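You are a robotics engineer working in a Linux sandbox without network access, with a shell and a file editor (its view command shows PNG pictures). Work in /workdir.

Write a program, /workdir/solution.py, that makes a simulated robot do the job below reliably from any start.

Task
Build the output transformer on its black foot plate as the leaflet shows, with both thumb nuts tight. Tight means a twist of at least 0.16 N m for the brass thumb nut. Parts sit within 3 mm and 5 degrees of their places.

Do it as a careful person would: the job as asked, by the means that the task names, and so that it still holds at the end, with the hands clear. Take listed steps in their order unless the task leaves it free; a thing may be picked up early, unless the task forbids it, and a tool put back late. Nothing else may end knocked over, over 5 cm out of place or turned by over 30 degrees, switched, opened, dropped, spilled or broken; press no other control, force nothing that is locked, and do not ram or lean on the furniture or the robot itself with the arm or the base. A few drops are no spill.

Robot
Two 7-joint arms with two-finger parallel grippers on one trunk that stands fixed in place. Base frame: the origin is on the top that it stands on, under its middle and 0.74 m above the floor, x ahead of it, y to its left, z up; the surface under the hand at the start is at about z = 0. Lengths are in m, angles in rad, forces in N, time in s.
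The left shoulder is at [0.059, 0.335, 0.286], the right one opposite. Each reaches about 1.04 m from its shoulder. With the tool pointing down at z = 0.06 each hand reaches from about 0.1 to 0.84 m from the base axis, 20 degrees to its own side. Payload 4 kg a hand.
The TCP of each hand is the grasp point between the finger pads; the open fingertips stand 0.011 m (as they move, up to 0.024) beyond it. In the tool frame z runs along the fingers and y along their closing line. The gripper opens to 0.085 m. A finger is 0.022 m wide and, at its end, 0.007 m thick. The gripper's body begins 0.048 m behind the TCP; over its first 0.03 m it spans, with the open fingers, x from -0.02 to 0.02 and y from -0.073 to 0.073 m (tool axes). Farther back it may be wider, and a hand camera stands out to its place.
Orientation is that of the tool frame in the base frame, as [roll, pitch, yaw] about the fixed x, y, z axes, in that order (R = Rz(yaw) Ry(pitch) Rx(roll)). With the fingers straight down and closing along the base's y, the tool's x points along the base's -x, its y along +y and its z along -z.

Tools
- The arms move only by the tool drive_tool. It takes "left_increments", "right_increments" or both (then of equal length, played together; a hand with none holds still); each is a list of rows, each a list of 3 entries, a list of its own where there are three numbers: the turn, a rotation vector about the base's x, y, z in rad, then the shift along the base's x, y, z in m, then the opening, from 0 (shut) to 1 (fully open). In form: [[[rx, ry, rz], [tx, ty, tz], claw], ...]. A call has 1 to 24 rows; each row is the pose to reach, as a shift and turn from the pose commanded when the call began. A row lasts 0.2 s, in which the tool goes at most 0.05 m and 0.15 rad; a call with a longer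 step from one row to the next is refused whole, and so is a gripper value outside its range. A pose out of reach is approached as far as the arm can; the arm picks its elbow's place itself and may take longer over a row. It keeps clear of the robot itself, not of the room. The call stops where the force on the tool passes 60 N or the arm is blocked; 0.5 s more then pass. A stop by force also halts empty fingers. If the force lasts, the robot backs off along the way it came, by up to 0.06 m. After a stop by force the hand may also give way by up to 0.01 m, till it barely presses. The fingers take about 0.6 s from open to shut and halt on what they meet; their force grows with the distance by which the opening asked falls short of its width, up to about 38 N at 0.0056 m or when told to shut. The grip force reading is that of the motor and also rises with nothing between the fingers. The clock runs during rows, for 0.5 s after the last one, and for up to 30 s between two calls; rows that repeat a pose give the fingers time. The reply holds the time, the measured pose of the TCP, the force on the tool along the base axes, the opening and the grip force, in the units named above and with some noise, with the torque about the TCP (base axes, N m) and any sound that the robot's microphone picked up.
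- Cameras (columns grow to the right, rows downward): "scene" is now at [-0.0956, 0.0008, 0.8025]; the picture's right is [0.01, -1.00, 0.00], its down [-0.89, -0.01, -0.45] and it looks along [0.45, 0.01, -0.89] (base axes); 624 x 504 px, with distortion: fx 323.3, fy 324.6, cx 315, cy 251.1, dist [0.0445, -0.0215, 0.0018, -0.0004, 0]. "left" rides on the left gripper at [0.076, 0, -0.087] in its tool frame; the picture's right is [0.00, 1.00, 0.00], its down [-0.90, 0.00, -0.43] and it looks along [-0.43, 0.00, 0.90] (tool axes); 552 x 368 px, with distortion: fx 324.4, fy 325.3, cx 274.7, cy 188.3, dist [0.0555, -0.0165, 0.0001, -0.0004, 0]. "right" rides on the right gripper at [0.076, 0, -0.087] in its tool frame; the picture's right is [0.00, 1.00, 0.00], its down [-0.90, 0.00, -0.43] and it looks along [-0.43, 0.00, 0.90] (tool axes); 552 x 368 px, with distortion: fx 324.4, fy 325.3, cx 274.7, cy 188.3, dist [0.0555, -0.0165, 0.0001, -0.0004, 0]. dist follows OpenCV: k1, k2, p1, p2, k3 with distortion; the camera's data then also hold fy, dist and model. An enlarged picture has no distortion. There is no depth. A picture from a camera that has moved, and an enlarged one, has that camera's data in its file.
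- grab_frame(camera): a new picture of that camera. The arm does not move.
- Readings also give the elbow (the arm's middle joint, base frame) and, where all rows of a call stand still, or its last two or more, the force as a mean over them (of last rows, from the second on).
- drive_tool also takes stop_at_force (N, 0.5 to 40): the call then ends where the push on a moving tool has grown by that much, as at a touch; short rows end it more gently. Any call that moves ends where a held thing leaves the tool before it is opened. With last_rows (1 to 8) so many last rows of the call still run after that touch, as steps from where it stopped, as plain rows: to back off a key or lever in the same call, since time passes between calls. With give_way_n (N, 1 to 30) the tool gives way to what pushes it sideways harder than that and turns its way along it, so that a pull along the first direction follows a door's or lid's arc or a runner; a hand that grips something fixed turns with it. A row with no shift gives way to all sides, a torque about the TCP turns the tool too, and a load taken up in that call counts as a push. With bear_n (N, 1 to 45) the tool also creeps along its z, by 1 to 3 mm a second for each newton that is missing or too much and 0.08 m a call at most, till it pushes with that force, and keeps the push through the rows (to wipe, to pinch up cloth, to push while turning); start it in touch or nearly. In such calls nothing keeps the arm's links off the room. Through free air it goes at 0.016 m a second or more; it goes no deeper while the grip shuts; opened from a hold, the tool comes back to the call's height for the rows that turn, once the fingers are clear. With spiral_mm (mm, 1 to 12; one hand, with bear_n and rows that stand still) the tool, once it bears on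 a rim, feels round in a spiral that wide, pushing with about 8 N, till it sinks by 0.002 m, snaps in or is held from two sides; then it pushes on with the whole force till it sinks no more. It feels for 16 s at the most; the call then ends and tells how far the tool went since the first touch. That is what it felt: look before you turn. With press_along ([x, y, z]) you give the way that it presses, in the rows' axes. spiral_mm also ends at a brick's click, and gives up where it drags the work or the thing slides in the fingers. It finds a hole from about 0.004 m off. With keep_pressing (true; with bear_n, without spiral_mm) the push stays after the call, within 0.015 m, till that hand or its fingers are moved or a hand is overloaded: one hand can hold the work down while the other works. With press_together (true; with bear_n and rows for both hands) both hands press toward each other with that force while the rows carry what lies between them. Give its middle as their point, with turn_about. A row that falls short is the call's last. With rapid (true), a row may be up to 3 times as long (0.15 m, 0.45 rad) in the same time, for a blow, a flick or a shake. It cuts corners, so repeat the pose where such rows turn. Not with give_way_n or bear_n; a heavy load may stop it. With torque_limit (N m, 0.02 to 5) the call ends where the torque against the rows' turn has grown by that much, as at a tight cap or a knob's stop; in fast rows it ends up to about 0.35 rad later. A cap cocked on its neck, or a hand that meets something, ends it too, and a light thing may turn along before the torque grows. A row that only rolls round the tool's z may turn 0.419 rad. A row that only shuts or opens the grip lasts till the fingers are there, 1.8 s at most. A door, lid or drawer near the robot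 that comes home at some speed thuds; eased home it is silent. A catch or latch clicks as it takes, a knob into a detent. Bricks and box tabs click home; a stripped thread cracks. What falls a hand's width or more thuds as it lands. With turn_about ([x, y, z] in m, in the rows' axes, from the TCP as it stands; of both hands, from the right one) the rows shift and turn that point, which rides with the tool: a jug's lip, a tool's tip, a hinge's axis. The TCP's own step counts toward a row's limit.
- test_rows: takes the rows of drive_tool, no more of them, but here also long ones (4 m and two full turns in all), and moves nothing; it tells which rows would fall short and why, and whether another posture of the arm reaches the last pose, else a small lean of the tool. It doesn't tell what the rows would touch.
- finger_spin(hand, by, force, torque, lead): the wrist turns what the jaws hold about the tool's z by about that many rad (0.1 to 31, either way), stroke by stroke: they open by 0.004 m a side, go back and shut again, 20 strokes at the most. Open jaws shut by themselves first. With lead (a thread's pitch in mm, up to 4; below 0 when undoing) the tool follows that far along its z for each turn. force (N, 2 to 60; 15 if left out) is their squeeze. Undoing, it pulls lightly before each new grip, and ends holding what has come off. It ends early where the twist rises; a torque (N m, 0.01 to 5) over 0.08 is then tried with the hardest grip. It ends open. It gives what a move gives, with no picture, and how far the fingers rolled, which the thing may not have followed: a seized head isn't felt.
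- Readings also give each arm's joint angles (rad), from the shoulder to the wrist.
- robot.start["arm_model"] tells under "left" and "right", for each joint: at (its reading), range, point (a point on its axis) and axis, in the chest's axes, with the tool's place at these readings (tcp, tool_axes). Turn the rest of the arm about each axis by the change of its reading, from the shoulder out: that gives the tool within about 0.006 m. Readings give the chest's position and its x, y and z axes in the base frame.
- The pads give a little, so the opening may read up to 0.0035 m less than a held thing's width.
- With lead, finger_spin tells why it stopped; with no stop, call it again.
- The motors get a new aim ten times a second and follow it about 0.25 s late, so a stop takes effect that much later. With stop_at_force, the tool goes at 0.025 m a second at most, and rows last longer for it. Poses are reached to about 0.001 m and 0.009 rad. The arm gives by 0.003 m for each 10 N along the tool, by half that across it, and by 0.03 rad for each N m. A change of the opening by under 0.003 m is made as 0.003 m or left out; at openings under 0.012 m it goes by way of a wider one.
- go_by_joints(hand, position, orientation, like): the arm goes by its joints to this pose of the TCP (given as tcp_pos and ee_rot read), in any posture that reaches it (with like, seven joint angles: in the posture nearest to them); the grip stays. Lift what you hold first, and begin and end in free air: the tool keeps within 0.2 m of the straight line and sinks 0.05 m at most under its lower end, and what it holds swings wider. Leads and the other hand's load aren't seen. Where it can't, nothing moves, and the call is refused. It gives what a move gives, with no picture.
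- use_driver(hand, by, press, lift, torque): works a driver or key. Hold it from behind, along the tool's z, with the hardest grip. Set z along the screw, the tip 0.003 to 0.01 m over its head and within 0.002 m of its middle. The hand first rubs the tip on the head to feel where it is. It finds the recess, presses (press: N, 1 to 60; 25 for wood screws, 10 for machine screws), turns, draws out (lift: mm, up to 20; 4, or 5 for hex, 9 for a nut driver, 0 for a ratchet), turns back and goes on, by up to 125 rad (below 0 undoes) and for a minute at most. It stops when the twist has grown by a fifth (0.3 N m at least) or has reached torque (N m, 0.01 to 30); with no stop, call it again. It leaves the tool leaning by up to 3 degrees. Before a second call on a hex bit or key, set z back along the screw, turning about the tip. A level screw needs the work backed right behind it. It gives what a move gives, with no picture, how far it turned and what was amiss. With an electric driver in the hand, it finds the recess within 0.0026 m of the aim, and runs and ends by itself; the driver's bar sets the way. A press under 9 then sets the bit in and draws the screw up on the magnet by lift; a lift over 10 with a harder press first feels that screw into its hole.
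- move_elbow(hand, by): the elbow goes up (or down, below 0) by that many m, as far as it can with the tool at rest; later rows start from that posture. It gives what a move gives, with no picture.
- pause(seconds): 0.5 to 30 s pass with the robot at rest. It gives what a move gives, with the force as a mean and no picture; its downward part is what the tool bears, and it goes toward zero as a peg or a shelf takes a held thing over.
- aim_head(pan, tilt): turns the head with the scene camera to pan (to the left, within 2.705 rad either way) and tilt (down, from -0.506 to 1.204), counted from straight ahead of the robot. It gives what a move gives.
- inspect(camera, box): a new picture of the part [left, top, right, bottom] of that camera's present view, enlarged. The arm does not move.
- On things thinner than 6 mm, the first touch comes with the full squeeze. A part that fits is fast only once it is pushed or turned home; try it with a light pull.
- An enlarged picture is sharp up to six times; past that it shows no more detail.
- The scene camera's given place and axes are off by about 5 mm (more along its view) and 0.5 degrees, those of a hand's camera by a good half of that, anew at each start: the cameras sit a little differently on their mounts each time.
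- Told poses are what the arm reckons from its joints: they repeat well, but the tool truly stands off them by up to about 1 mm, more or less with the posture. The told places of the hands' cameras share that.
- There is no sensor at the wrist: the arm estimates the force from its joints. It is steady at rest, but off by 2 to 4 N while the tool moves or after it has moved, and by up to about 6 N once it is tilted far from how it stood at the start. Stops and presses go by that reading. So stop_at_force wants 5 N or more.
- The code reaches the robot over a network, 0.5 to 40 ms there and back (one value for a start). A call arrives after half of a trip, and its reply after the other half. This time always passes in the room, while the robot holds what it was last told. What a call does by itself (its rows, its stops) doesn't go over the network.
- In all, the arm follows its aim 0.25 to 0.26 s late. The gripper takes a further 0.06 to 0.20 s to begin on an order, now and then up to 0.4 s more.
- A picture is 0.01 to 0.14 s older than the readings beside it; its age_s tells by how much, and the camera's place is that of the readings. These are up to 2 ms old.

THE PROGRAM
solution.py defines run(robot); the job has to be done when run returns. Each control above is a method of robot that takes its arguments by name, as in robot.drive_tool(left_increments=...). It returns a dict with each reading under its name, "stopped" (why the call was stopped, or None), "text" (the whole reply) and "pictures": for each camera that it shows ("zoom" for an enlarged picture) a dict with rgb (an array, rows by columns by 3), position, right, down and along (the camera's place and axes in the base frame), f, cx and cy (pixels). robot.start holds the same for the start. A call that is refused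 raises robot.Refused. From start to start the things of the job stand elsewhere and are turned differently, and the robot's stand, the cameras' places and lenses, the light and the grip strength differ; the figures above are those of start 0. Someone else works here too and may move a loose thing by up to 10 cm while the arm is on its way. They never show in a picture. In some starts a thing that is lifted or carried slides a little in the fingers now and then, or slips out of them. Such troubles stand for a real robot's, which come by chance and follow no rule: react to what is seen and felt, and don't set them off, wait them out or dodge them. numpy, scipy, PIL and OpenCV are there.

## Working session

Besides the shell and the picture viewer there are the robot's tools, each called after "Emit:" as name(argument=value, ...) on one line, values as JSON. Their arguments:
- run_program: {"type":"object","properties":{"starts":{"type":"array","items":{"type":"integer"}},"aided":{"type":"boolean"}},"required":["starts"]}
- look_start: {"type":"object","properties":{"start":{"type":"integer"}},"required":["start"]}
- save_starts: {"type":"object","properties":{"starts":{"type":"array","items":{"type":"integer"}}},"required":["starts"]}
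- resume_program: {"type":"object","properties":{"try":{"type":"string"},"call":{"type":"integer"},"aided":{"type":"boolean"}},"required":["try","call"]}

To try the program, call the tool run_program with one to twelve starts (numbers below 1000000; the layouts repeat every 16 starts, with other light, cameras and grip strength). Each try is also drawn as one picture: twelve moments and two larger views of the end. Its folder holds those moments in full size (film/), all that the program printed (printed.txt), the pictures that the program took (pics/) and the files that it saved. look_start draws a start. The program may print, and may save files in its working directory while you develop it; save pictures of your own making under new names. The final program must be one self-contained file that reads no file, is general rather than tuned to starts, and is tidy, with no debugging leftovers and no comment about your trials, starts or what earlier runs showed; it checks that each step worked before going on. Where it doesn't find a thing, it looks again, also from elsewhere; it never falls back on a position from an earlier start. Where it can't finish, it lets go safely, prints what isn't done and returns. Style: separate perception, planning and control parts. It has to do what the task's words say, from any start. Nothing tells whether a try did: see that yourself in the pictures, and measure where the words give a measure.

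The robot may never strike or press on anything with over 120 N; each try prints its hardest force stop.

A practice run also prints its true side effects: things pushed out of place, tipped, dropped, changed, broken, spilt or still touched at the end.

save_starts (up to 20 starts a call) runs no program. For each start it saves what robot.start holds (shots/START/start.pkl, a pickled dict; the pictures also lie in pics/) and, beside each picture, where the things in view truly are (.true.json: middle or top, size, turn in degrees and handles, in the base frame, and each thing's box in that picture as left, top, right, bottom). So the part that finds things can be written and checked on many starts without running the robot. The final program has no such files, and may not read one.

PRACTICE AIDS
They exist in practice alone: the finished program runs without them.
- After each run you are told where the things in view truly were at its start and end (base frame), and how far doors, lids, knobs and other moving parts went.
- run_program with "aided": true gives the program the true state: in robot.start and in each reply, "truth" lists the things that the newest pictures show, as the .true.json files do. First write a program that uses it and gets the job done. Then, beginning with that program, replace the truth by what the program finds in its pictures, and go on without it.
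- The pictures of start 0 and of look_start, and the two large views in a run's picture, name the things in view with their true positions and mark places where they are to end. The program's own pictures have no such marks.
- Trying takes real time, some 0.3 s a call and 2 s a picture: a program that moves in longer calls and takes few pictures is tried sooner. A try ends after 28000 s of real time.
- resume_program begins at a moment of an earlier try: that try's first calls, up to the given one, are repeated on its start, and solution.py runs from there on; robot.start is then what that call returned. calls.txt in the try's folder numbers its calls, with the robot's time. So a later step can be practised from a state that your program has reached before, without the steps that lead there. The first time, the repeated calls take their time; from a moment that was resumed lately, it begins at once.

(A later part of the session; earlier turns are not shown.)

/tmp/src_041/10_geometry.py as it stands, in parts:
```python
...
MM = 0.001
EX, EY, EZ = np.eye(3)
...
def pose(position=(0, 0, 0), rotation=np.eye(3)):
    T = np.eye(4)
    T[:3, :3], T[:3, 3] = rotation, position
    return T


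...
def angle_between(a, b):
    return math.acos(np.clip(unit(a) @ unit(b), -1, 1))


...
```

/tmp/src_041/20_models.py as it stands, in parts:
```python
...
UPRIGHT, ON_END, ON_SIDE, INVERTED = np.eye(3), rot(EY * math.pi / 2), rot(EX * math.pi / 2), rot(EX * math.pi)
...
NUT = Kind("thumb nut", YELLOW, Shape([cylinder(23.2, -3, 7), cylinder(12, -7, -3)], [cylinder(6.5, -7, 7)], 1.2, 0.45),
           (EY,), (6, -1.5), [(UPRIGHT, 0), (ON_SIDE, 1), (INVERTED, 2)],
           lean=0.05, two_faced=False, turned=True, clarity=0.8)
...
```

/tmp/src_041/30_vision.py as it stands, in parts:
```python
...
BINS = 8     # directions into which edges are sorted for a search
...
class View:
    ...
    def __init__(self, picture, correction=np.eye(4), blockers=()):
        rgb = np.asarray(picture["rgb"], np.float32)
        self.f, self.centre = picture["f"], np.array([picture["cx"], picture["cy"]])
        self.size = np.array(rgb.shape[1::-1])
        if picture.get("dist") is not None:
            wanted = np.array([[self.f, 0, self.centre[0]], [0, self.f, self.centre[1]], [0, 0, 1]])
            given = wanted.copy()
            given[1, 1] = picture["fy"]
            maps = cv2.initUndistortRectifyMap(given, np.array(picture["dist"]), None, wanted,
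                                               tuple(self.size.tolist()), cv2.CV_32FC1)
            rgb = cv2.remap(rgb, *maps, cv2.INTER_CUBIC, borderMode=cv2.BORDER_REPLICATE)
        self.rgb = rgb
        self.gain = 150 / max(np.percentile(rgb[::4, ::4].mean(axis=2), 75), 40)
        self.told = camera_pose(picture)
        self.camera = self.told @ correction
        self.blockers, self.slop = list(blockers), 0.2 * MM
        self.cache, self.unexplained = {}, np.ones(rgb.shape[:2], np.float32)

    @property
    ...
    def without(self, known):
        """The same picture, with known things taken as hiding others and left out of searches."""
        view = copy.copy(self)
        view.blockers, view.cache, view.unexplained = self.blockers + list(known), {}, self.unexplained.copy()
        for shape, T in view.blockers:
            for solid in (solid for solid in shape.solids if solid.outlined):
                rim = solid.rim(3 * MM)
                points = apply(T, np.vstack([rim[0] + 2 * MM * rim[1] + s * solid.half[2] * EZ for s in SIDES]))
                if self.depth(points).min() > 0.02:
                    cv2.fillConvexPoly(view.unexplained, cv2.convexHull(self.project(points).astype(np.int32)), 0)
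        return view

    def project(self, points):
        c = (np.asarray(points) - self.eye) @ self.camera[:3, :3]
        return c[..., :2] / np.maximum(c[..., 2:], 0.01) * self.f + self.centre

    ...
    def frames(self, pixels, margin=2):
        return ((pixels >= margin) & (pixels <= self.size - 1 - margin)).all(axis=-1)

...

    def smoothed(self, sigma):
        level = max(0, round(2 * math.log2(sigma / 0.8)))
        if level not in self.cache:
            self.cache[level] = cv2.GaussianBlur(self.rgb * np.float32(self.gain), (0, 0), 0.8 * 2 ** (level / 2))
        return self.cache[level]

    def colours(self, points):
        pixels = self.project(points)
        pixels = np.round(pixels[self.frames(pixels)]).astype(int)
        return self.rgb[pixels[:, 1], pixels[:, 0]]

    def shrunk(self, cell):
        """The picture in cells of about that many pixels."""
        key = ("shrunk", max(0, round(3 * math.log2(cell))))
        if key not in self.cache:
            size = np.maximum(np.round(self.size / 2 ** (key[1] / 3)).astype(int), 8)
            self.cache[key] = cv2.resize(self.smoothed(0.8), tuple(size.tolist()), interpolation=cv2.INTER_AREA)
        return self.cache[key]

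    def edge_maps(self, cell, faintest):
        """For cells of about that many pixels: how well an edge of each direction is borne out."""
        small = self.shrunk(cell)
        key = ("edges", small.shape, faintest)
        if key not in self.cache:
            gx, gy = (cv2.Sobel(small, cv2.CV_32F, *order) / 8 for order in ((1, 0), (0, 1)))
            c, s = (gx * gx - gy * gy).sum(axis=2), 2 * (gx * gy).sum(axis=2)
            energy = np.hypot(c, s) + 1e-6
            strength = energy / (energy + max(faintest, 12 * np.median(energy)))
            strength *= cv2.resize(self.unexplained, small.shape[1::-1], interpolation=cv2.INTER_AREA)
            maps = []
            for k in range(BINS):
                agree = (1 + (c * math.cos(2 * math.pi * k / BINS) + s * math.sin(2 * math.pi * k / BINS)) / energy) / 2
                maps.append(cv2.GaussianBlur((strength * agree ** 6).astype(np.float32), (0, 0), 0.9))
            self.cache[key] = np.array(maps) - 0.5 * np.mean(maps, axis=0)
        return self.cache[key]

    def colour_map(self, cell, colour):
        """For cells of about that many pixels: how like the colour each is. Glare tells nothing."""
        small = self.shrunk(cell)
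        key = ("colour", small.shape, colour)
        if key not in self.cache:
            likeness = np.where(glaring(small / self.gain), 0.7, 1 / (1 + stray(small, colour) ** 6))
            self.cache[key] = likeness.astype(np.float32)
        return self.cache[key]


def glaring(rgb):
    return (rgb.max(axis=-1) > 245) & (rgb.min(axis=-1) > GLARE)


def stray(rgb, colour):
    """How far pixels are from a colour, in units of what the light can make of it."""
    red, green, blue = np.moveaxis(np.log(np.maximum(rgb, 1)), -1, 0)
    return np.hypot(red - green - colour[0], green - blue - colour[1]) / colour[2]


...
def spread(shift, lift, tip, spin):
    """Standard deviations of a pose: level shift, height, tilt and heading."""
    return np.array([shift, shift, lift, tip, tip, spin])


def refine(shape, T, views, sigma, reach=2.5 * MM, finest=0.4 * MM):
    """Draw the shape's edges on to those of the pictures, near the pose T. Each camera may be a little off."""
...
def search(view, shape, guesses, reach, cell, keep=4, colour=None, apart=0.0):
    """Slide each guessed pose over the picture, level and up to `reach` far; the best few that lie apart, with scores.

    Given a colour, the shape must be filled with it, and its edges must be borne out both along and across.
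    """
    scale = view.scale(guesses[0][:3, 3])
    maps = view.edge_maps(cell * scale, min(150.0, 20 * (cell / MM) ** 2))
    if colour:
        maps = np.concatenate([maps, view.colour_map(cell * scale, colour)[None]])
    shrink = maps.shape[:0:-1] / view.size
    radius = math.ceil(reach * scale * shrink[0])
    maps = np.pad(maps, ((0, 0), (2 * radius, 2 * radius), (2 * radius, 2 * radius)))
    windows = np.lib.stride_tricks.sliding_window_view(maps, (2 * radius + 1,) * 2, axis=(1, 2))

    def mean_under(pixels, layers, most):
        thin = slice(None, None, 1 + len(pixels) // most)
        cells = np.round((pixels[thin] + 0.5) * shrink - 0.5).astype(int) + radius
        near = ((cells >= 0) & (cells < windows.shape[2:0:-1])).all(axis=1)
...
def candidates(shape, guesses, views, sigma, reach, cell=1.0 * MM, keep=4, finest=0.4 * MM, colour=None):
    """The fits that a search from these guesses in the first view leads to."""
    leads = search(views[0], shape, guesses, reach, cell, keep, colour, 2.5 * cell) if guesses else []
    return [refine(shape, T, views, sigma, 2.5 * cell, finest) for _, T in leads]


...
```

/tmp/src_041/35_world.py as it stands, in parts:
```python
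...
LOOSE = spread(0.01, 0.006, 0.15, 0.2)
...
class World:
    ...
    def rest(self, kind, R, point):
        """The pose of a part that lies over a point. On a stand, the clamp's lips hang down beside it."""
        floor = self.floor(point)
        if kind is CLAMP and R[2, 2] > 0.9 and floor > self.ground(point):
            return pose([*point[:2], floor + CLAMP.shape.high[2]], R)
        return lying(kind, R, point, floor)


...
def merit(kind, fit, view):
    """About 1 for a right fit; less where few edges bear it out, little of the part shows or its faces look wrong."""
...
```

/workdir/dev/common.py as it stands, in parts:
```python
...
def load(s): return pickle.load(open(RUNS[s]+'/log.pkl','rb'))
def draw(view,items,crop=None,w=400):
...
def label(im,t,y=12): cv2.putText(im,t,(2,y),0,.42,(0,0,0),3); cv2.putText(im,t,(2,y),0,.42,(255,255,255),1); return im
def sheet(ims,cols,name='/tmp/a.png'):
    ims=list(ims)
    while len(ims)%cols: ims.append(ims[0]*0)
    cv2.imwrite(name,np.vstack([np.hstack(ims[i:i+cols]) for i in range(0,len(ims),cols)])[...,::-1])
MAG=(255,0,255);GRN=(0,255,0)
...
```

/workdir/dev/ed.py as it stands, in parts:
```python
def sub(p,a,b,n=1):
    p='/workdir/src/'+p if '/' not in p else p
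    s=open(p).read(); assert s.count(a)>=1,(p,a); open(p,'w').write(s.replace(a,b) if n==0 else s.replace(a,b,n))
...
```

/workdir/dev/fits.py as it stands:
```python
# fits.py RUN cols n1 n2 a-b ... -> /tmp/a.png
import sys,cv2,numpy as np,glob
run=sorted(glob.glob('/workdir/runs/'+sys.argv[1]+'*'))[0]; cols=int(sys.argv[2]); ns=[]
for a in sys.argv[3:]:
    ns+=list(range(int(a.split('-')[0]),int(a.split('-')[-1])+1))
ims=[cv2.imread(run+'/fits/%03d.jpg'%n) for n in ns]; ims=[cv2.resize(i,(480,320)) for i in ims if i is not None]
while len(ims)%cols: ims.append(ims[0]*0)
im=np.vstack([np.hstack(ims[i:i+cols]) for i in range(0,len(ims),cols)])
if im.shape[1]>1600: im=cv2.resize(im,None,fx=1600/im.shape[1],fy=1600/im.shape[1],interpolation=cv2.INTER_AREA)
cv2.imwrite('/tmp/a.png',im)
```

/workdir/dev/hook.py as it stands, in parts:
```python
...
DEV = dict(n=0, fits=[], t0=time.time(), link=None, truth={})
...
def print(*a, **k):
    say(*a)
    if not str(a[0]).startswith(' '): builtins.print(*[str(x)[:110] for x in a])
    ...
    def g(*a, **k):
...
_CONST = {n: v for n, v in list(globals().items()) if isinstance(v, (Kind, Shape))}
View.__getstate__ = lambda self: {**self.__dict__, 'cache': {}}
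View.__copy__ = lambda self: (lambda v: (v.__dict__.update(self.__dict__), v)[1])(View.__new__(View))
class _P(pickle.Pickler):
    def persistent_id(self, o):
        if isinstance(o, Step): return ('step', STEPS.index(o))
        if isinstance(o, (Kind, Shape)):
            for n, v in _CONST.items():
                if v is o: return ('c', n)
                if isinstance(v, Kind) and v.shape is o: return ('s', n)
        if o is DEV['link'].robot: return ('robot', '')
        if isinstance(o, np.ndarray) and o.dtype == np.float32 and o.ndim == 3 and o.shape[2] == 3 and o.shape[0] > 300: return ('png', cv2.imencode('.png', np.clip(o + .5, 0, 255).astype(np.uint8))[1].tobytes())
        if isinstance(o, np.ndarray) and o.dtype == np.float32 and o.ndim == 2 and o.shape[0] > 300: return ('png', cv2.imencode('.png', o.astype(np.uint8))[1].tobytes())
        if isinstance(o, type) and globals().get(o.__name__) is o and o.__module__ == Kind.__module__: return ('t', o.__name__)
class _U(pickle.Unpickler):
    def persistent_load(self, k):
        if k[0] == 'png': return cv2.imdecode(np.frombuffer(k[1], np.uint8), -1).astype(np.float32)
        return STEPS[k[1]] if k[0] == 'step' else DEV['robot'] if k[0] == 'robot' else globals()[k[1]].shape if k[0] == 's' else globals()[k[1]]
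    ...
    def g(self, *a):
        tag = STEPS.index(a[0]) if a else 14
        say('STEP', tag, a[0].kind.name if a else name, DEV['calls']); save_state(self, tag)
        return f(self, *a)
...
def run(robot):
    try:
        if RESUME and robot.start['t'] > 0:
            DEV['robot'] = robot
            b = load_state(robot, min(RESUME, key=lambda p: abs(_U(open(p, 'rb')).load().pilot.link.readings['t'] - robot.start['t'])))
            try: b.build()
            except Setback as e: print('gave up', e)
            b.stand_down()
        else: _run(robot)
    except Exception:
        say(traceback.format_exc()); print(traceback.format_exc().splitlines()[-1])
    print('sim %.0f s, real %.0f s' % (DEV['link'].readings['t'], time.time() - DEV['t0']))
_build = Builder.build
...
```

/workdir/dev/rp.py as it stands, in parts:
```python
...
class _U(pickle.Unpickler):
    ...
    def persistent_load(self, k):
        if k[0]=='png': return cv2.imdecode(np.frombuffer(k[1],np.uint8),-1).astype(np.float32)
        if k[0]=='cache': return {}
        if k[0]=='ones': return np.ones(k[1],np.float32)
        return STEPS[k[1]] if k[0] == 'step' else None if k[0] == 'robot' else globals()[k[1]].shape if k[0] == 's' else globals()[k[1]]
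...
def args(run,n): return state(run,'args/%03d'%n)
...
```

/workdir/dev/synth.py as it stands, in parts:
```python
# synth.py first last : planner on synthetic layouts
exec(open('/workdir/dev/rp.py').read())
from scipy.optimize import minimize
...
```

```bash
cd /workdir && cat > /tmp/e.py <<'EOF'
exec(open('/workdir/dev/ed.py').read())
f='src/30_vision.py'
sub(f,'rgb = np.asarray(picture["rgb"], np.float32)','rgb = np.ascontiguousarray(picture["rgb"], np.uint8)')
sub(f,'''        self.cache, self.unexplained = {}, np.ones(rgb.shape[:2], np.float32)
''','''        self.unexplained = np.ones(rgb.shape[:2], np.uint8)
''')
sub(f,'''        view.blockers, view.cache, view.unexplained = self.blockers + list(known), {}, self.unexplained.copy()
''','''        view.blockers, view.unexplained = self.blockers + list(known), self.unexplained.copy()
''')
s=open(f).read()
a=s.index('    def smoothed(self, sigma):'); b=s.index('def glaring(rgb):')
s=s[:a]+'''    def colours(self, points):
        pixels = self.project(points)
        pixels = np.round(pixels[self.frames(pixels)]).astype(int)
        return self.rgb[pixels[:, 1], pixels[:, 0]].astype(np.float32)

    def smoothed(self, sigma):
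        return self.blurred(max(0, round(2 * math.log2(sigma / 0.8))))

    @functools.lru_cache(12)
    def blurred(self, level):
        return cv2.GaussianBlur(self.rgb * np.float32(self.gain), (0, 0), 0.8 * 2 ** (level / 2))

    def size_in(self, cell):
        """The picture's size in cells of about that many pixels."""
        cell = 2 ** (max(0, round(3 * math.log2(cell))) / 3)
        return tuple(np.maximum(np.round(self.size / cell).astype(int), 8).tolist())

    def shrunk(self, size):
        return cv2.resize(self.blurred(0), size, interpolation=cv2.INTER_AREA)

    @functools.lru_cache(4)
    def edge_maps(self, size, faintest):
        """For each cell of the picture shrunk to that size: how well an edge of each direction is borne out."""
        small = self.shrunk(size)
        gx, gy = (cv2.Sobel(small, cv2.CV_32F, *order) / 8 for order in ((1, 0), (0, 1)))
        c, s = (gx * gx - gy * gy).sum(axis=2), 2 * (gx * gy).sum(axis=2)
        energy = np.hypot(c, s) + 1e-6
        strength = energy / (energy + max(faintest, 12 * np.median(energy)))
        strength *= cv2.resize(self.unexplained.astype(np.float32), size, interpolation=cv2.INTER_AREA)
        maps = []
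        for k in range(BINS):
            agree = (1 + (c * math.cos(2 * math.pi * k / BINS) + s * math.sin(2 * math.pi * k / BINS)) / energy) / 2
            maps.append(cv2.GaussianBlur((strength * agree ** 6).astype(np.float32), (0, 0), 0.9))
        return np.array(maps) - 0.5 * np.mean(maps, axis=0)

    @functools.lru_cache(4)
    def colour_map(self, size, colour):
        """For each cell of the picture shrunk to that size: how like the colour it is. Glare tells nothing."""
        small = self.shrunk(size)
        return np.where(glaring(small / self.gain), 0.7, 1 / (1 + stray(small, colour) ** 6)).astype(np.float32)


'''+s[b:]
open(f,'w').write(s)
sub(f,'''    maps = view.edge_maps(cell * scale, min(150.0, 20 * (cell / MM) ** 2))
    if colour:
        maps = np.concatenate([maps, view.colour_map(cell * scale, colour)[None]])
''','''    size = view.size_in(cell * scale)
    maps = view.edge_maps(size, min(150.0, 20 * (cell / MM) ** 2))
    if colour:
        maps = np.concatenate([maps, view.colour_map(size, colour)[None]])
''')
sub(f,"shrink = maps.shape[:0:-1] / view.size","shrink = size / view.size")
f='dev/hook.py'
sub(f,"isinstance(o, np.ndarray) and o.dtype == np.float32 and o.ndim == 3 and o.shape[2] == 3 and o.shape[0] > 300: return ('png', cv2.imencode('.png', np.clip(o + .5, 0, 255).astype(np.uint8))[1].tobytes())","isinstance(o, np.ndarray) and o.dtype == np.uint8 and o.ndim == 3 and o.shape[2] == 3 and o.shape[0] > 300: return ('png', cv2.imencode('.png', o)[1].tobytes())")
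sub(f,"o.dtype == np.float32 and o.ndim == 2","o.dtype == np.uint8 and o.ndim == 2")
sub(f,"np.uint8), -1).astype(np.float32)","np.uint8), -1)")
sub(f,"View.__getstate__ = lambda self: {**self.__dict__, 'cache': {}}\n","")
sub(f,"print('sim %.0f s, real %.0f s' % (DEV['link'].readings['t'], time.time() - DEV['t0']))","import resource; print('real %.0f s, %d MB' % (time.time() - DEV['t0'], resource.getrusage(0).ru_maxrss / 1024))")
sub('dev/rp.py',"np.uint8),-1).astype(np.float32)","np.uint8),-1)")
EOF
python /tmp/e.py; grep -n "cache\|\.rgb" src/*.py dev/common.py dev/hook.py | cut -c1-160; ./build.sh dev/hook.py; cat dev/common.py; python - <<'EOF'
import pickle
s=pickle.load(open('/workdir/shots/0/start.pkl','rb')); r=s['pictures']['scene']['rgb']; print(type(r),r.dtype,r.shape)
EOF
```

```text
src/10_geometry.py:191:    @functools.cached_property
src/20_models.py:171:@functools.cache
src/30_vision.py:43:        self.rgb = rgb
src/30_vision.py:99:        return self.rgb[pixels[:, 1], pixels[:, 0]].astype(np.float32)
src/30_vision.py:104:    @functools.lru_cache(12)
src/30_vision.py:106:        return cv2.GaussianBlur(self.rgb * np.float32(self.gain), (0, 0), 0.8 * 2 ** (level / 2))
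src/30_vision.py:116:    @functools.lru_cache(4)
src/30_vision.py:131:    @functools.lru_cache(4)
src/35_world.py:95:@functools.cache
dev/common.py:7:    im=np.clip(view.rgb,0,255).astype(np.uint8); allp=[]
dev/hook.py:8:    w = 480; s = w / view.rgb.shape[1]
dev/hook.py:9:    im = cv2.resize(np.clip(view.rgb, 0, 255).astype(np.uint8), None, fx=s, fy=s, interpolation=cv2.INTER_AREA)
2637 solution.py
import glob,pickle,time,sys
for f in sorted(glob.glob('/workdir/src/*.py')): exec(compile(open(f).read(),f,'exec'))
np.set_printoptions(precision=2,suppress=True,linewidth=190)
RUNS={s:f'/workdir/runs/{"007" if s in(4,8) else "008"}_start{s}' for s in(0,1,3,4,6,7,8,10,11,14)}
def load(s): return pickle.load(open(RUNS[s]+'/log.pkl','rb'))
def draw(view,items,crop=None,w=400):
    im=np.clip(view.rgb,0,255).astype(np.uint8); allp=[]
    pts=[(outline(view,sh,T)[1],c) for sh,T,c in items]
    x0=y0=0; s=w/im.shape[1]
    if crop and pts and len(pts[0][0]):
        p=pts[0][0]; c=(p.min(0)+p.max(0))/2; r=max((p.max(0)-p.min(0)).max()*crop/2,20); x0,y0=c[0]-r,c[1]-r*.75; s=w/2/r
    im=cv2.warpAffine(im,np.array([[s,0,-x0*s],[0,s,-y0*s]]),(w,int(w*.75)),flags=cv2.INTER_CUBIC)
    for p,c in pts:
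        for u in p: cv2.circle(im,tuple(np.round((u-[x0,y0])*s*16).astype(int).tolist()),10,c,-1,cv2.LINE_AA,4)
    return im
def label(im,t,y=12): cv2.putText(im,t,(2,y),0,.42,(0,0,0),3); cv2.putText(im,t,(2,y),0,.42,(255,255,255),1); return im
def sheet(ims,cols,name='/tmp/a.png'):
    ims=list(ims)
    while len(ims)%cols: ims.append(ims[0]*0)
    cv2.imwrite(name,np.vstack([np.hstack(ims[i:i+cols]) for i in range(0,len(ims),cols)])[...,::-1])
MAG=(255,0,255);GRN=(0,255,0)
NAMES = {'brass thumb nut': NUT, 'brown terminal board': TERMINAL, 'ceramic spacer': SPACER, 'core bar': BAR, 'insulating washer': WASHER,
         'red coil': RED_COIL, 'yellow coil': YELLOW_COIL, 'steel clamp': CLAMP, 'three-legged core': CORE}
def true_parts(d):
    out=[]
    for t in d['truth']:
        if t['name'] in NAMES:
            k=NAMES[t['name']]; p=np.array(t['centre'])+EZ*{CLAMP:0.003,TERMINAL:-0.003}.get(k,0)
            if not any(k is o[0] and norm(p-o[1][:3,3])<0.004 for o in out): out.append((k,pose(p,rot(EZ*math.radians(t['yaw']))),t.get('tilt',0)))
    return out
import json
def pic(run,n):
    f=glob.glob(f'/workdir/runs/{run}*/pics/{n:03d}_*.json')[0]; j=json.load(open(f)); j['rgb']=cv2.imread(f[:-5]+'.png')[...,::-1]; return j
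<class 'numpy.ndarray'> uint8 (504, 624, 3)
```

```bash
cd /workdir && grep -n "STEP\|SETBACK\|plan \|follow\|pick_out" runs/041_start41/log.txt | sed -n '/STEP 12/,$p' | cut -c1-200 | head -90
```

```text
263: 836.0 STEP 12 thumb nut 507
264: 836.0    plan thumb nut 1 None 0.4s
265: 836.0    plan thumb nut 4 ('right', 'cost 2.83', 'tilt 2', 'yaw 0', 'open 35', array([ 4.  , -0.  , 25.67])) 12.8s
266: 865.4    follow #220 q0.86 m1.08 at [176.02  35.66   7.  ] moved [ -4.35  -0.44   7.1    0.49 351.54   0.97] 3.9s
267: 865.4    plan thumb nut 1 ('right', 'cost 0.07', 'tilt 0', 'yaw -0', 'open 35', array([ 0.  ,  0.  , 25.17])) 0.5s
268: 871.9    follow #221 q0.83 m1.03 at [176.01  35.77   7.  ] moved [-0.01  0.11  0.   -2.05  2.2   0.  ] 3.9s
269: 871.9    follow #222 q0.84 m1.06 at [176.09  35.72   7.  ] moved [ 0.08 -0.05 -0.    2.53 -1.8  -0.  ] 1.2s
290:1045.4 STEP 13 thumb nut 560
291:1045.4    plan thumb nut 1 None 0.6s
292:1045.4    plan thumb nut 4 ('right', 'cost 3.02', 'tilt 15', 'yaw 31', 'open 35', array([ 4.  ,  0.  , 19.67])) 3.0s
293:1056.7    follow #230 q0.88 m1.09 at [73.52 87.86  7.  ] moved [ -0.5   -0.45  -1.51 -80.75 260.99   0.08] 0.6s
294:1056.7    plan thumb nut 1 None 0.1s
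295:1056.7    plan thumb nut 4 ('right', 'cost 0.81', 'tilt 8', 'yaw 30', 'open 33', array([ 0.  ,  0.  , 25.17])) 0.6s
296:1060.8    follow #231 q0.89 m1.11 at [73.46 88.18  7.  ] moved [-0.05  0.32 -0.    0.45 -0.68 -0.  ] 0.9s
297:1060.8    follow #232 q0.88 m1.10 at [73.55 88.05  7.  ] moved [ 0.08 -0.13  0.   -0.    0.65  0.  ] 1.8s
300:1072.1    plan thumb nut 1 ('right', 'cost 0.08', 'tilt 0', 'yaw 45', 'open 35', array([ 0.  ,  0.  , 25.17])) 0.4s
303:1084.9 STEP 13 thumb nut 580
304:1084.9    plan thumb nut 1 ('right', 'cost 0.06', 'tilt 0', 'yaw 45', 'open 35', array([ 0.  ,  0.  , 25.17])) 0.5s
305:1088.4    follow #234 q0.80 m1.00 at [180.72  80.28   7.  ] moved [ 0.72  0.28 -0.    0.18  0.35  0.  ] 0.6s
306:1088.4    plan thumb nut 1 ('right', 'cost 0.06', 'tilt 0', 'yaw 45', 'open 35', array([-0.  ,  0.  , 25.17])) 0.1s
307:1090.8    follow #235 q0.86 m1.08 at [180.77  80.4    7.  ] moved [ 0.05  0.12  0.    0.74  0.72 -0.  ] 0.8s
308:1090.8    follow #236 q0.82 m1.02 at [180.83  80.4    7.  ] moved [ 0.07  0.   -0.    0.34 -0.44 -0.  ] 1.4s
311:1100.7 !! SETBACK the right arm stopped short: stopped in row 4 (right hand): the held thing left the tool; the commanded pose is now the measured one
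313:1102.2 STEP 13 thumb nut 591
316:1107.2    pick_out (0, 0.88) 9 1.3s [('thumb nut', [165.0, 107.0, 7.0], 0)] missing []
317:1107.2    pick_out (1, 0.82) 9 0.1s [] missing []
318:1107.2    plan thumb nut 1 ('right', 'cost 0.12', 'tilt 0', 'yaw 75', 'open 35', array([ 0.  ,  0.  , 25.17])) 0.4s
319:1118.9    follow #241 q0.68 m0.86 at [168.17 108.83   8.28] moved [   3.38    1.73    1.28  144.17 -216.36    0.03] 1.1s
320:1118.9    plan thumb nut 1 None 0.1s
321:1118.9    plan thumb nut 4 ('right', 'cost 0.45', 'tilt 8', 'yaw 49', 'open 35', array([ 0.  ,  0.  , 25.17])) 0.8s
322:1126.0    follow #242 q0.72 m0.90 at [166.77 108.09   7.  ] moved [  -1.4    -0.73   -1.28 -142.73  213.33   -0.16] 2.0s
323:1126.0    follow #243 q0.67 m0.83 at [167.   108.19   7.  ] moved [ 0.22  0.1  -0.    0.21 -0.45 -0.  ] 3.0s
324:1126.0    plan thumb nut 1 ('right', 'cost 0.10', 'tilt 0', 'yaw -0', 'open 35', array([-0.  ,  0.  , 25.17])) 0.4s
325:1137.2    follow #244 q0.63 m0.78 at [167.4  107.53   7.  ] moved [ 0.4  -0.66  0.   -1.01  2.74  0.  ] 0.8s
326:1137.2    follow #245 q0.66 m0.82 at [167.06 107.94   7.  ] moved [-0.34  0.41 -0.    1.04 -2.72 -0.  ] 1.4s
328:1146.9 !! SETBACK the jaws didn't close on the thumb nut
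330:1149.4 STEP 13 thumb nut 620
331:1160.3    follow #246 q0.72 m0.90 at [167.22 106.79   5.86] moved [   0.16   -1.15   -1.14 -247.49 -107.87   -1.24] 1.2s
332:1163.4    follow #247 q0.67 m0.83 at [165.56 107.52   7.  ] moved [ -1.65   0.73   1.14 243.13 113.63  -0.71] 0.7s
333:1163.4    follow #248 q0.63 m0.78 at [166.02 108.01   7.  ] moved [ 0.45  0.49  0.    0.74  1.52 -0.01] 1.1s
334:1163.4    plan thumb nut 1 ('right', 'cost 0.15', 'tilt 0', 'yaw 90', 'open 35', array([ 0.  ,  0.  , 25.17])) 0.1s
335:1177.8    follow #249 q0.65 m0.82 at [167.21 108.72   7.  ] moved [ 1.19  0.71  0.    1.9  -4.9   0.  ] 0.8s
336:1177.8    plan thumb nut 1 ('right', 'cost 0.12', 'tilt 0', 'yaw 45', 'open 35', array([ 0.  , -0.  , 25.17])) 0.1s
337:1183.6    follow #250 q0.64 m0.80 at [167.16 108.48   7.  ] moved [-0.05 -0.24  0.    0.11  0.42  0.  ] 0.7s
338:1183.6    follow #251 q0.65 m0.81 at [167.16 108.53   7.  ] moved [-0.    0.04  0.   -0.04 -1.23 -0.  ] 1.1s
340:1193.0 !! SETBACK the jaws didn't close on the thumb nut
342:1195.5 STEP 13 thumb nut 642
343:1206.4    follow #252 q0.70 m0.87 at [167.08 111.14   8.27] moved [ -0.08   2.61   1.27 104.41 -34.1    0.24] 0.7s
344:1208.9    follow #253 q0.66 m0.82 at [166.26 108.86   7.  ] moved [  -0.82   -2.28   -1.27 -106.85   38.14    0.09] 0.8s
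345:1208.9    follow #254 q0.62 m0.77 at [166.68 109.46   7.  ] moved [ 0.42  0.6   0.    0.7   1.09 -0.  ] 1.4s
346:1208.9    plan thumb nut 1 ('right', 'cost 0.15', 'tilt 0', 'yaw 60', 'open 35', array([-0.  ,  0.  , 25.17])) 0.1s
347:1221.3    follow #255 q0.63 m0.79 at [168.43 109.63   7.  ] moved [ 1.75  0.16  0.    1.49 -4.9   0.  ] 0.8s
348:1221.3    plan thumb nut 1 ('right', 'cost 0.04', 'tilt 0', 'yaw 75', 'open 35', array([ 0.  ,  0.  , 25.17])) 0.1s
349:1225.1    follow #256 q0.71 m0.89 at [167.3  109.81   7.  ] moved [-1.13  0.19 -0.    0.2   0.43  0.  ] 0.7s
350:1225.1    follow #257 q0.67 m0.83 at [167.66 109.64   7.  ] moved [ 0.35 -0.17  0.    0.29 -0.75  0.  ] 0.9s
352:1234.7 !! SETBACK the jaws didn't close on the thumb nut
354:1237.2 STEP 13 thumb nut 664
355:1247.8    follow #258 q0.70 m0.75 at [167.63 112.47   8.29] moved [ -0.03   2.83   1.29  71.12 -59.53   0.15] 0.7s
356:1250.3    follow #259 q0.85 m1.06 at [166.44 110.82   6.09] moved [ -1.19  -1.65  -2.2   45.85 215.4   18.33] 0.6s
357:1250.3    follow #260 q0.69 m0.86 at [166.31 111.28   5.66] moved [-0.13  0.46 -0.43  0.89 -3.2  -0.52] 0.9s
358:1253.7    follow #261 q0.68 m0.85 at [169.02 111.73   8.25] moved [   2.58    0.91    2.17   19.02 -375.1   -47.38] 1.3s
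359:1253.7    follow #262 q0.67 m0.84 at [168.59 110.72   7.83] moved [  -0.42   -1.01   -0.42 -126.85  138.38  -10.06] 0.9s
360:1253.7    plan thumb nut 1 ('right', 'cost 0.14', 'tilt 5', 'yaw 105', 'open 35', array([ 0.  ,  0.  , 25.17])) 0.1s
361:1265.7    follow #263 q0.65 m0.81 at [167.22 111.02   7.  ] moved [-1.37  0.3  -0.83 -7.61 86.11 -0.06] 0.7s
362:1265.7    plan thumb nut 1 ('right', 'cost 0.12', 'tilt 0', 'yaw 30', 'open 35', array([ 0.  , -0.  , 25.17])) 0.1s
363:1272.5    follow #264 q0.62 m0.78 at [167.98 110.52   7.  ] moved [ 0.75 -0.5  -0.    1.14 -0.45  0.  ] 1.4s
364:1272.5    follow #265 q0.64 m0.79 at [167.54 110.64   7.  ] moved [-0.44  0.12 -0.   -0.48  0.02 -0.  ] 2.0s
366:1283.6 !! SETBACK the jaws didn't close on the thumb nut
368:1286.1 STEP 13 thumb nut 688
369:1296.8    follow #266 q0.70 m0.87 at [166.3  112.38   8.26] moved [ -1.23   1.74   1.26 105.59 -56.93   0.11] 0.6s
370:1299.4    follow #267 q0.66 m0.82 at [165.46 110.36   7.  ] moved [  -0.85   -2.02   -1.26 -107.88   60.23    0.11] 0.6s
371:1299.4    follow #268 q0.65 m0.81 at [167.36 111.8    5.22] moved [   1.91    1.43   -1.78  184.16 -234.49    0.12] 0.8s
372:1299.4    plan thumb nut 1 None 0.1s
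373:1299.4    plan thumb nut 4 ('left', 'cost 0.50', 'tilt 11', 'yaw -172', 'open 35', array([ 0.  ,  0.  , 25.17])) 1.0s
374:1306.5    follow #269 q0.71 m0.89 at [164.47 110.77   7.  ] moved [  -2.89   -1.03    1.78 -182.03  232.5     0.02] 1.7s
375:1306.5    plan thumb nut 1 None 0.1s
376:1306.5    plan thumb nut 4 ('left', 'cost 0.49', 'tilt 8', 'yaw 165', 'open 35', array([ 0.  ,  0.  , 25.17])) 2.6s
377:1316.2    follow #270 q0.65 m0.81 at [165.3  111.09   7.  ] moved [ 0.83  0.32  0.    2.18  2.5  -0.  ] 0.8s
378:1316.2    follow #271 q0.68 m0.85 at [164.98 110.91   7.  ] moved [-0.32 -0.17 -0.   -0.64 -0.15  0.  ] 1.1s
381:1326.1 !! SETBACK the left arm stopped short: stopped in row 5 (left hand): the held thing left the tool; the commanded pose is now the measured one
383:1327.0 STEP 13 thumb nut 708
386:1330.8    pick_out (0, 0.88) 9 15.3s [('thumb nut', [239.0, 92.0, 21.0], 90)] missing []
387:1355.0    follow #276 q0.68 m0.85 at [238.59  92.35  20.6 ] moved [-0.15 -0.02  0.01  0.57  1.97 -6.09] 2.0s
388:1358.9    follow #277 q0.66 m0.82 at [238.43  92.92  20.6 ] moved [-0.16  0.57  0.   -0.25 -0.89  3.67] 2.1s
389:1358.9    follow #278 q0.68 m0.86 at [238.44  92.55  20.6 ] moved [ 0.01 -0.37 -0.    0.07  0.24 -1.42] 2.8s
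390:1358.9    pick_out (1, 0.82) 9 0.3s [] missing []
391:1358.9    plan thumb nut 1 None 0.1s
392:1358.9    plan thumb nut 4 None 0.5s
393:1358.9    plan thumb nut 32 ('left', 'cost 0.58', 'tilt 15', 'yaw 164', 'open 35', array([-4.  ,  0.  , 19.67])) 7.1s
394:1375.8    follow #279 q0.78 m0.98 at [236.84  92.58  25.58] moved [-1.61  0.03  4.98 -1.18 -4.01 -3.21] 0.7s
```

```bash
cd /workdir && python dev/fits.py 041_start41 4 241 242 244 245 246 247 249 250 259 276 277 279; sed -n '394,$p' runs/041_start41/log.txt | grep "STEP\|SETBACK\|plan \|follow\|pick_out\|in_hand" | cut -c1-170 | head -30; sed -n 326,329p runs/041_start41/log.txt | cut -c1-200
```

```text
1375.8    follow #279 q0.78 m0.98 at [236.84  92.58  25.58] moved [-1.61  0.03  4.98 -1.18 -4.01 -3.21] 0.7s
1375.8    plan thumb nut 1 None 0.0s
1375.8    plan thumb nut 4 None 0.1s
1375.8    plan thumb nut 32 ('left', 'cost 0.15', 'tilt 15', 'yaw 164', 'open 35', array([ 0.  ,  0.  , 18.17])) 0.8s
1379.2    follow #280 q0.77 m0.96 at [236.57  91.98  23.68] moved [-0.27 -0.6  -1.9  -0.47 -1.52  6.65] 0.7s
1379.2    follow #281 q0.74 m0.93 at [237.24  92.19  20.6 ] moved [ 0.67  0.21 -3.08  0.53  1.82 -1.79] 1.1s
1379.2    plan thumb nut 1 None 0.0s
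1379.2    plan thumb nut 4 None 0.1s
1379.2    plan thumb nut 32 ('left', 'cost 0.35', 'tilt 15', 'yaw 164', 'open 35', array([ 0.  ,  0.  , 19.67])) 0.7s
1383.1    follow #282 q0.77 m0.96 at [236.91  91.83  23.71] moved [-0.33 -0.36  3.11 -0.65 -2.18  5.16] 0.7s
1383.1    follow #283 q0.75 m0.94 at [237.15  92.08  20.6 ] moved [ 0.25  0.25 -3.11  0.09  0.26 -3.68] 1.8s
1393.8    find_in_hand #284 q0.99 at [-0.73  0.33 19.9 ] moved [-0.93  0.33 -0.    0.06  6.12  9.59] 0.4s
1393.8    plan thumb nut 1 None 0.1s
1393.8    plan thumb nut 4 ('right', 'cost 8.06', 'tilt 30', 'yaw 163', 'open 35', array([ 0.  ,  0.  , 19.67])) 1.8s
1408.4 STEP 13 thumb nut 745
1408.4    plan thumb nut 1 None 0.1s
1408.4    plan thumb nut 4 ('right', 'cost 8.06', 'tilt 30', 'yaw 163', 'open 35', array([ 0.  ,  0.  , 19.67])) 1.8s
1422.5    follow #285 q0.94 m0.87 at [315.25  -1.27  20.59] moved [ 5.25 18.73 -0.01 -0.98 -3.29 -0.75] 0.8s
1422.5    plan thumb nut 1 None 0.0s
1422.5    plan thumb nut 4 None 0.3s
1422.5    plan thumb nut 32 ('right', 'cost 0.70', 'tilt 8', 'yaw 163', 'open 35', array([ 4.  ,  0.  , 18.17])) 1.4s
1430.7    follow #286 q0.86 m1.08 at [315.24  -1.42  20.58] moved [-0.02 -0.16 -0.01  0.43  1.42  2.79] 0.8s
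1430.7    follow #287 q0.89 m1.12 at [315.1   -1.25  20.59] moved [-0.13  0.17  0.01 -0.03 -0.11  0.36] 1.1s
1440.6    find_in_hand #288 q0.83 at [ 3.46 -0.46 18.04] moved [-0.9  -0.46  0.08  0.27  0.38 -2.04] 0.2s
1440.6    plan thumb nut 1 None 0.0s
1440.6    plan thumb nut 4 ('right', 'cost 8.02', 'tilt 30', 'yaw 164', 'open 35', array([-0.  ,  0.  , 19.67])) 1.1s
1451.9 STEP 13 thumb nut 765
1451.9    plan thumb nut 1 None 0.0s
1451.9    plan thumb nut 4 ('right', 'cost 8.02', 'tilt 30', 'yaw 164', 'open 35', array([-0.  ,  0.  , 19.67])) 1.2s
1458.8    follow #289 q0.93 m0.87 at [309.17 -19.41  20.59] moved [-0.83  0.59 -0.   -0.23 -0.77  0.13] 1.4s
1137.2    follow #245 q0.66 m0.82 at [167.06 107.94   7.  ] moved [-0.34  0.41 -0.    1.04 -2.72 -0.  ] 1.4s
1143.2      [616] drive_tool r {'stop_at_force': 9} [166.2 107.4  32.3] F [0.6, -0.8, -0.1] w 0.0352 q3 0.01 
1146.9 !! SETBACK the jaws didn't close on the thumb nut
1146.9 Setback: the jaws didn't close on the thumb nut
```

View /tmp/a.png

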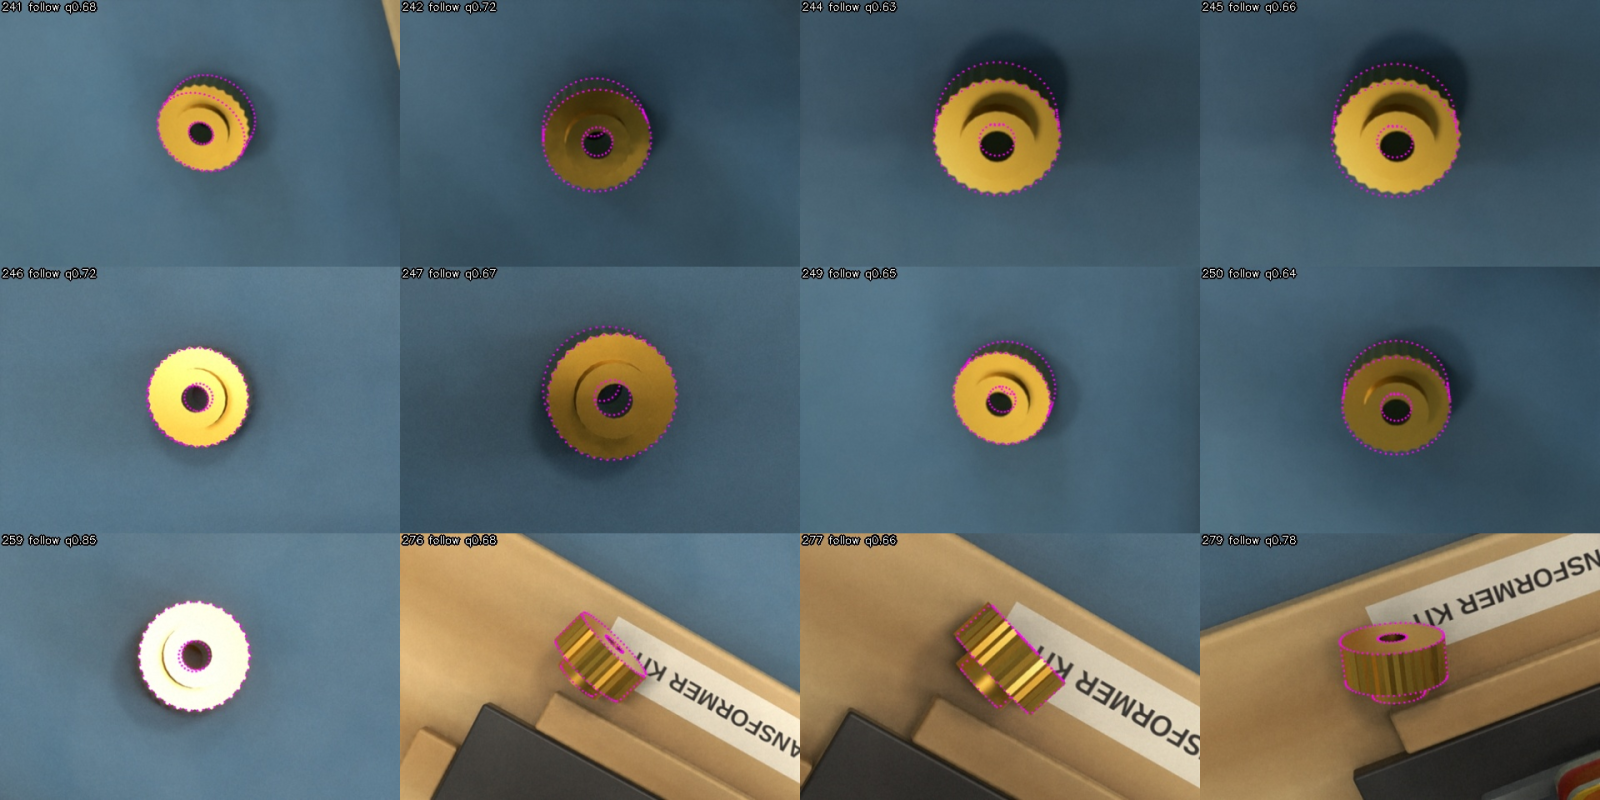

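```bash
cd /workdir && cat > /tmp/t2.py <<'EOF'
exec(open('/workdir/dev/rp.py').read())
ims=[]
for n in (241,242,244,246,247,249,250,259):
    name,a,k,r=args('041_start41',n); kind,T,views,w=a[:4]; v=views[0]
    out=[]
    for R in (UPRIGHT,INVERTED):
        P=w.rest(NUT,R,T[:3,3])
        fits=candidates(NUT.shape,[P],views,LOOSE,0.015,0.7*MM,7,colour=NUT.colour)
        f=fits[0]; g=refine(NUT.shape,pose([*f.T[:2,3],P[2,3]],R),views,spread(5*MM,.3*MM,.003,.1),1.5*MM)
        out.append('free q%.2f m%.2f z%.1f tilt %.0f | level q%.2f m%.2f'%(f.quality,merit(NUT,f,v),f.T[2,3]*1e3,math.degrees(angle_between(f.T[:3,2],EZ)),g.quality,merit(NUT,g,v)))
    ims.append(label(draw(v,[(NUT.shape,g.T,MAG)],1.4),str(n)))
    print(n,*out,sep='\n    ')
sheet(ims,4)
EOF
python /tmp/t2.py; sed -n 95,259p src/10_geometry.py
```

```text
241
    free q0.65 m0.82 z7.4 tilt 2 | level q0.61 m0.77
    free q0.60 m0.75 z11.1 tilt 178 | level q0.63 m0.79
242
    free q0.74 m0.93 z5.1 tilt 2 | level q0.69 m0.86
    free q0.76 m0.95 z9.0 tilt 178 | level q0.73 m0.91
244
    free q0.64 m0.80 z5.7 tilt 1 | level q0.64 m0.80
    free q0.62 m0.78 z9.5 tilt 179 | level q0.62 m0.77
246
    free q0.69 m0.87 z3.9 tilt 9 | level q0.50 m0.63
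    free q0.63 m0.79 z11.7 tilt 176 | level q0.60 m0.76
247
    free q0.68 m0.84 z6.0 tilt 2 | level q0.66 m0.83
    free q0.66 m0.83 z9.5 tilt 179 | level q0.66 m0.83
249
    free q0.65 m0.81 z7.0 tilt 1 | level q0.65 m0.81
    free q0.66 m0.82 z10.8 tilt 179 | level q0.66 m0.82
250
    free q0.66 m0.83 z5.3 tilt 1 | level q0.64 m0.80
    free q0.64 m0.80 z8.9 tilt 180 | level q0.65 m0.81
259
    free q0.73 m0.92 z9.1 tilt 7 | level q0.64 m0.80
    free q0.60 m0.75 z9.8 tilt 179 | level q0.60 m0.75
def grid(*axes):
    return np.stack(np.meshgrid(*axes, indexing="ij"), -1).reshape(-1, len(axes))


class Slab:
    """A box with rounded upright corners, given in mm; a cylinder is its roundest case.

    outlined: whether its edges are looked for in pictures; rims: which of its lower and upper rim are sharp
    """

    def __init__(self, length, width, bottom, top, radius=0.0, x=0.0, y=0.0, outlined=True, rims=SIDES):
        self.centre = np.array([x, y, (bottom + top) / 2]) * MM
        self.half = np.array([length, width, top - bottom]) * MM / 2
        self.radius = radius * MM
        self.outlined, self.rims = outlined, rims
        self.round = radius * 2 >= max(length, width)

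    def side_distance(self, points):
        """Signed distance of the points from the outline, seen along z."""
        a = np.abs(points[..., 0] - self.centre[0]) - self.half[0] + self.radius
        b = np.abs(points[..., 1] - self.centre[1]) - self.half[1] + self.radius
        return np.hypot(np.maximum(a, 0), np.maximum(b, 0)) + np.minimum(np.maximum(a, b), 0) - self.radius

    def distance(self, points):
        """Signed distance of the points from the surface."""
        side, end = self.side_distance(points), np.abs(points[..., 2] - self.centre[2]) - self.half[2]
        return np.hypot(np.maximum(side, 0), np.maximum(end, 0)) + np.minimum(np.maximum(side, end), 0)

    def rim(self, step):
        """Points round the outline at mid height, and the outward normals there."""
        inner = self.half[:2] - self.radius
        points, normals = [], []
        for k in range(4):
            out = np.round([math.cos(k * math.pi / 2), math.sin(k * math.pi / 2)])
            along = np.array([-out[1], out[0]])
            reach = abs(along @ inner)
            count = int(round(2 * reach / step))
            for s in (np.arange(count) + 0.5) / max(count, 1):
                points.append(out * self.half[:2] + along * reach * (2 * s - 1))
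                normals.append(out)
            count = max(6 if self.round else 1, int(round(self.radius * math.pi / 2 / step))) if self.radius else 0
            for s in (np.arange(count) + 0.5) / max(count, 1):
                normal = out * math.cos(s * math.pi / 2) + along * math.sin(s * math.pi / 2)
                points.append((out + along) * inner + normal * self.radius)
                normals.append(normal)
        flat = np.zeros((len(points), 1))
        return np.hstack([points, flat]) + self.centre, np.hstack([normals, flat])

    def heights(self, step):
        count = max(1, int(round(2 * self.half[2] / step)))
        return ((np.arange(count) + 0.5) / count * 2 - 1) * self.half[2]

    def creases(self, step, rims):
        """Points on the edges, each with the normals of the two faces that meet there."""
        points, normals = self.rim(step)
        found = [(points + s * self.half[2] * EZ, normals, np.tile(s * EZ, (len(points), 1))) for s in rims]
        if not self.radius:
            z = self.heights(step)[:, None]
            for sx, sy in itertools.product(SIDES, repeat=2):
                corner = self.centre + self.half * [sx, sy, 0]
                found.append((corner + z * EZ, np.tile(sx * EX, (len(z), 1)), np.tile(sy * EY, (len(z), 1))))
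        return found

    def limbs(self, eye, step):
        """Points on the two lines along which a cylinder turns away from the eye."""
        dx, dy = eye[:2] - self.centre[:2]
        if math.hypot(dx, dy) < 2 * self.radius:
            return np.zeros((0, 3))
        spread = math.acos(self.radius / math.hypot(dx, dy))
        z = self.heights(step)[:, None]
        angles = math.atan2(dy, dx) + np.array([-spread, spread])
        return np.vstack([self.centre + self.radius * np.array([math.cos(a), math.sin(a), 0]) + z * EZ
                          for a in angles])


def cylinder(diameter, bottom, top, **options):
    return Slab(diameter, diameter, bottom, top, diameter / 2, **options)


class Shape:
    """Slabs joined together, less some through holes, with the edges that a camera can see.

    step: the spacing of the points on its edges; grain: the size of a knurl or other detail that is left out;
    ribs: further slabs, whose edges show only from below
    """

    def __init__(self, solids, holes=(), step=2.0, grain=0.0, ribs=()):
        self.solids, self.holes, self.step, self.grain = [*solids, *ribs], list(holes), step * MM, grain * MM
        self.low = np.min([s.centre - s.half for s in self.solids], axis=0)
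        self.high = np.max([s.centre + s.half for s in self.solids], axis=0)
        self.corners = grid(*zip(self.low, self.high))
        self.reach = float(np.linalg.norm(self.corners, axis=1).max())
        self.from_above = self.edges([(s, s.rims) for s in [*solids, *holes] if s.outlined])
        self.from_below = self.edges([(s, s.rims) for s in [*solids, *holes, *ribs] if s.outlined])
        self.skin = self.edges([(s, SIDES) for s in self.solids])[0]

    def inside(self):
        """Points spread through the material, in no order."""
        cells = grid(*[np.linspace(a + 0.9 * MM, b - 0.9 * MM, count) for a, b, count in zip(self.low, self.high, (12, 9, 6))])
        return np.random.default_rng(0).permutation(cells[self.distance(cells) < -0.8 * MM])

    def edges(self, slabs):
        """Points and tangents on those edges of the slabs (each with its rims) that are edges of the whole."""
        drawn = [crease for slab, rims in slabs for crease in slab.creases(self.step, rims)]
        points, first, second = [np.vstack(column) for column in zip(*drawn)] if drawn else np.zeros((3, 0, 3))
        filled = sum(self.distance(points + 0.1 * MM * (a * first + b * second)) < 0
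                     for a, b in itertools.product(SIDES, repeat=2))
        real = filled % 2 == 1
        return points[real], np.cross(first, second)[real]

    def distance(self, points):
        d = self.solids[0].distance(points)
        for solid in self.solids[1:]:
            d = np.minimum(d, solid.distance(points))
        for hole in self.holes:
            d = np.maximum(d, -hole.side_distance(points))
        return d

    def touches(self, points, margin):
        """Whether any of the points is nearer to this shape than the margin."""
        near = points[((points > self.low - margin) & (points < self.high + margin)).all(axis=1)]
        return len(near) > 0 and self.distance(near).min() < margin

    def hides(self, points, eye):
        """Which of the points have this shape between them and the eye (all in its own frame)."""
        rays = eye - points
        rays = np.where(np.abs(rays) < 1e-9, 1e-9, rays)
        length = np.linalg.norm(rays, axis=1)
        hidden = np.zeros(len(points), bool)
        for solid in self.solids:
            a = (solid.centre - solid.half - points) / rays
            b = (solid.centre + solid.half - points) / rays
            enter = np.maximum(np.minimum(a, b).max(axis=1), 0.3 * MM / length)
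            leave = np.minimum(np.maximum(a, b).min(axis=1), 1)
            cut = np.flatnonzero((leave > enter) & ~hidden)
            if len(cut):
                t = enter[cut, None] + (leave - enter)[cut, None] * np.linspace(0.03, 0.97, 9)
                samples = points[cut, None] + t[..., None] * rays[cut, None]
                d = solid.distance(samples)
                for hole in self.holes:
                    d = np.maximum(d, -hole.side_distance(samples))
                hidden[cut] = (d < -0.02 * MM).any(axis=1)
        return hidden

    def edges_seen_from(self, eye):
        points, tangents = ([column] for column in (self.from_above if eye[2] > 0 else self.from_below))
        for solid in self.solids:
            if solid.round and solid.outlined:
                limbs = solid.limbs(eye, self.step)
                limbs = limbs[self.distance(limbs) > -0.05 * MM]
                points.append(limbs)
                tangents.append(np.tile(EZ, (len(limbs), 1)))
        points, tangents = np.vstack(points), np.vstack(tangents)
        seen = ~self.hides(points, eye)
        return points[seen], tangents[seen]


def collide(first, A, second, B, margin):
    """Whether two shapes at the poses A and B are nearer to each other than the margin."""
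    relative = inverse(B) @ A
    if norm(np.maximum(np.maximum(second.low - relative[:3, 3], relative[:3, 3] - second.high), 0)) > first.reach + margin:
        return False
    return (second.touches(apply(relative, first.skin), margin)
            or first.touches(apply(inverse(relative), second.skin), margin))
```

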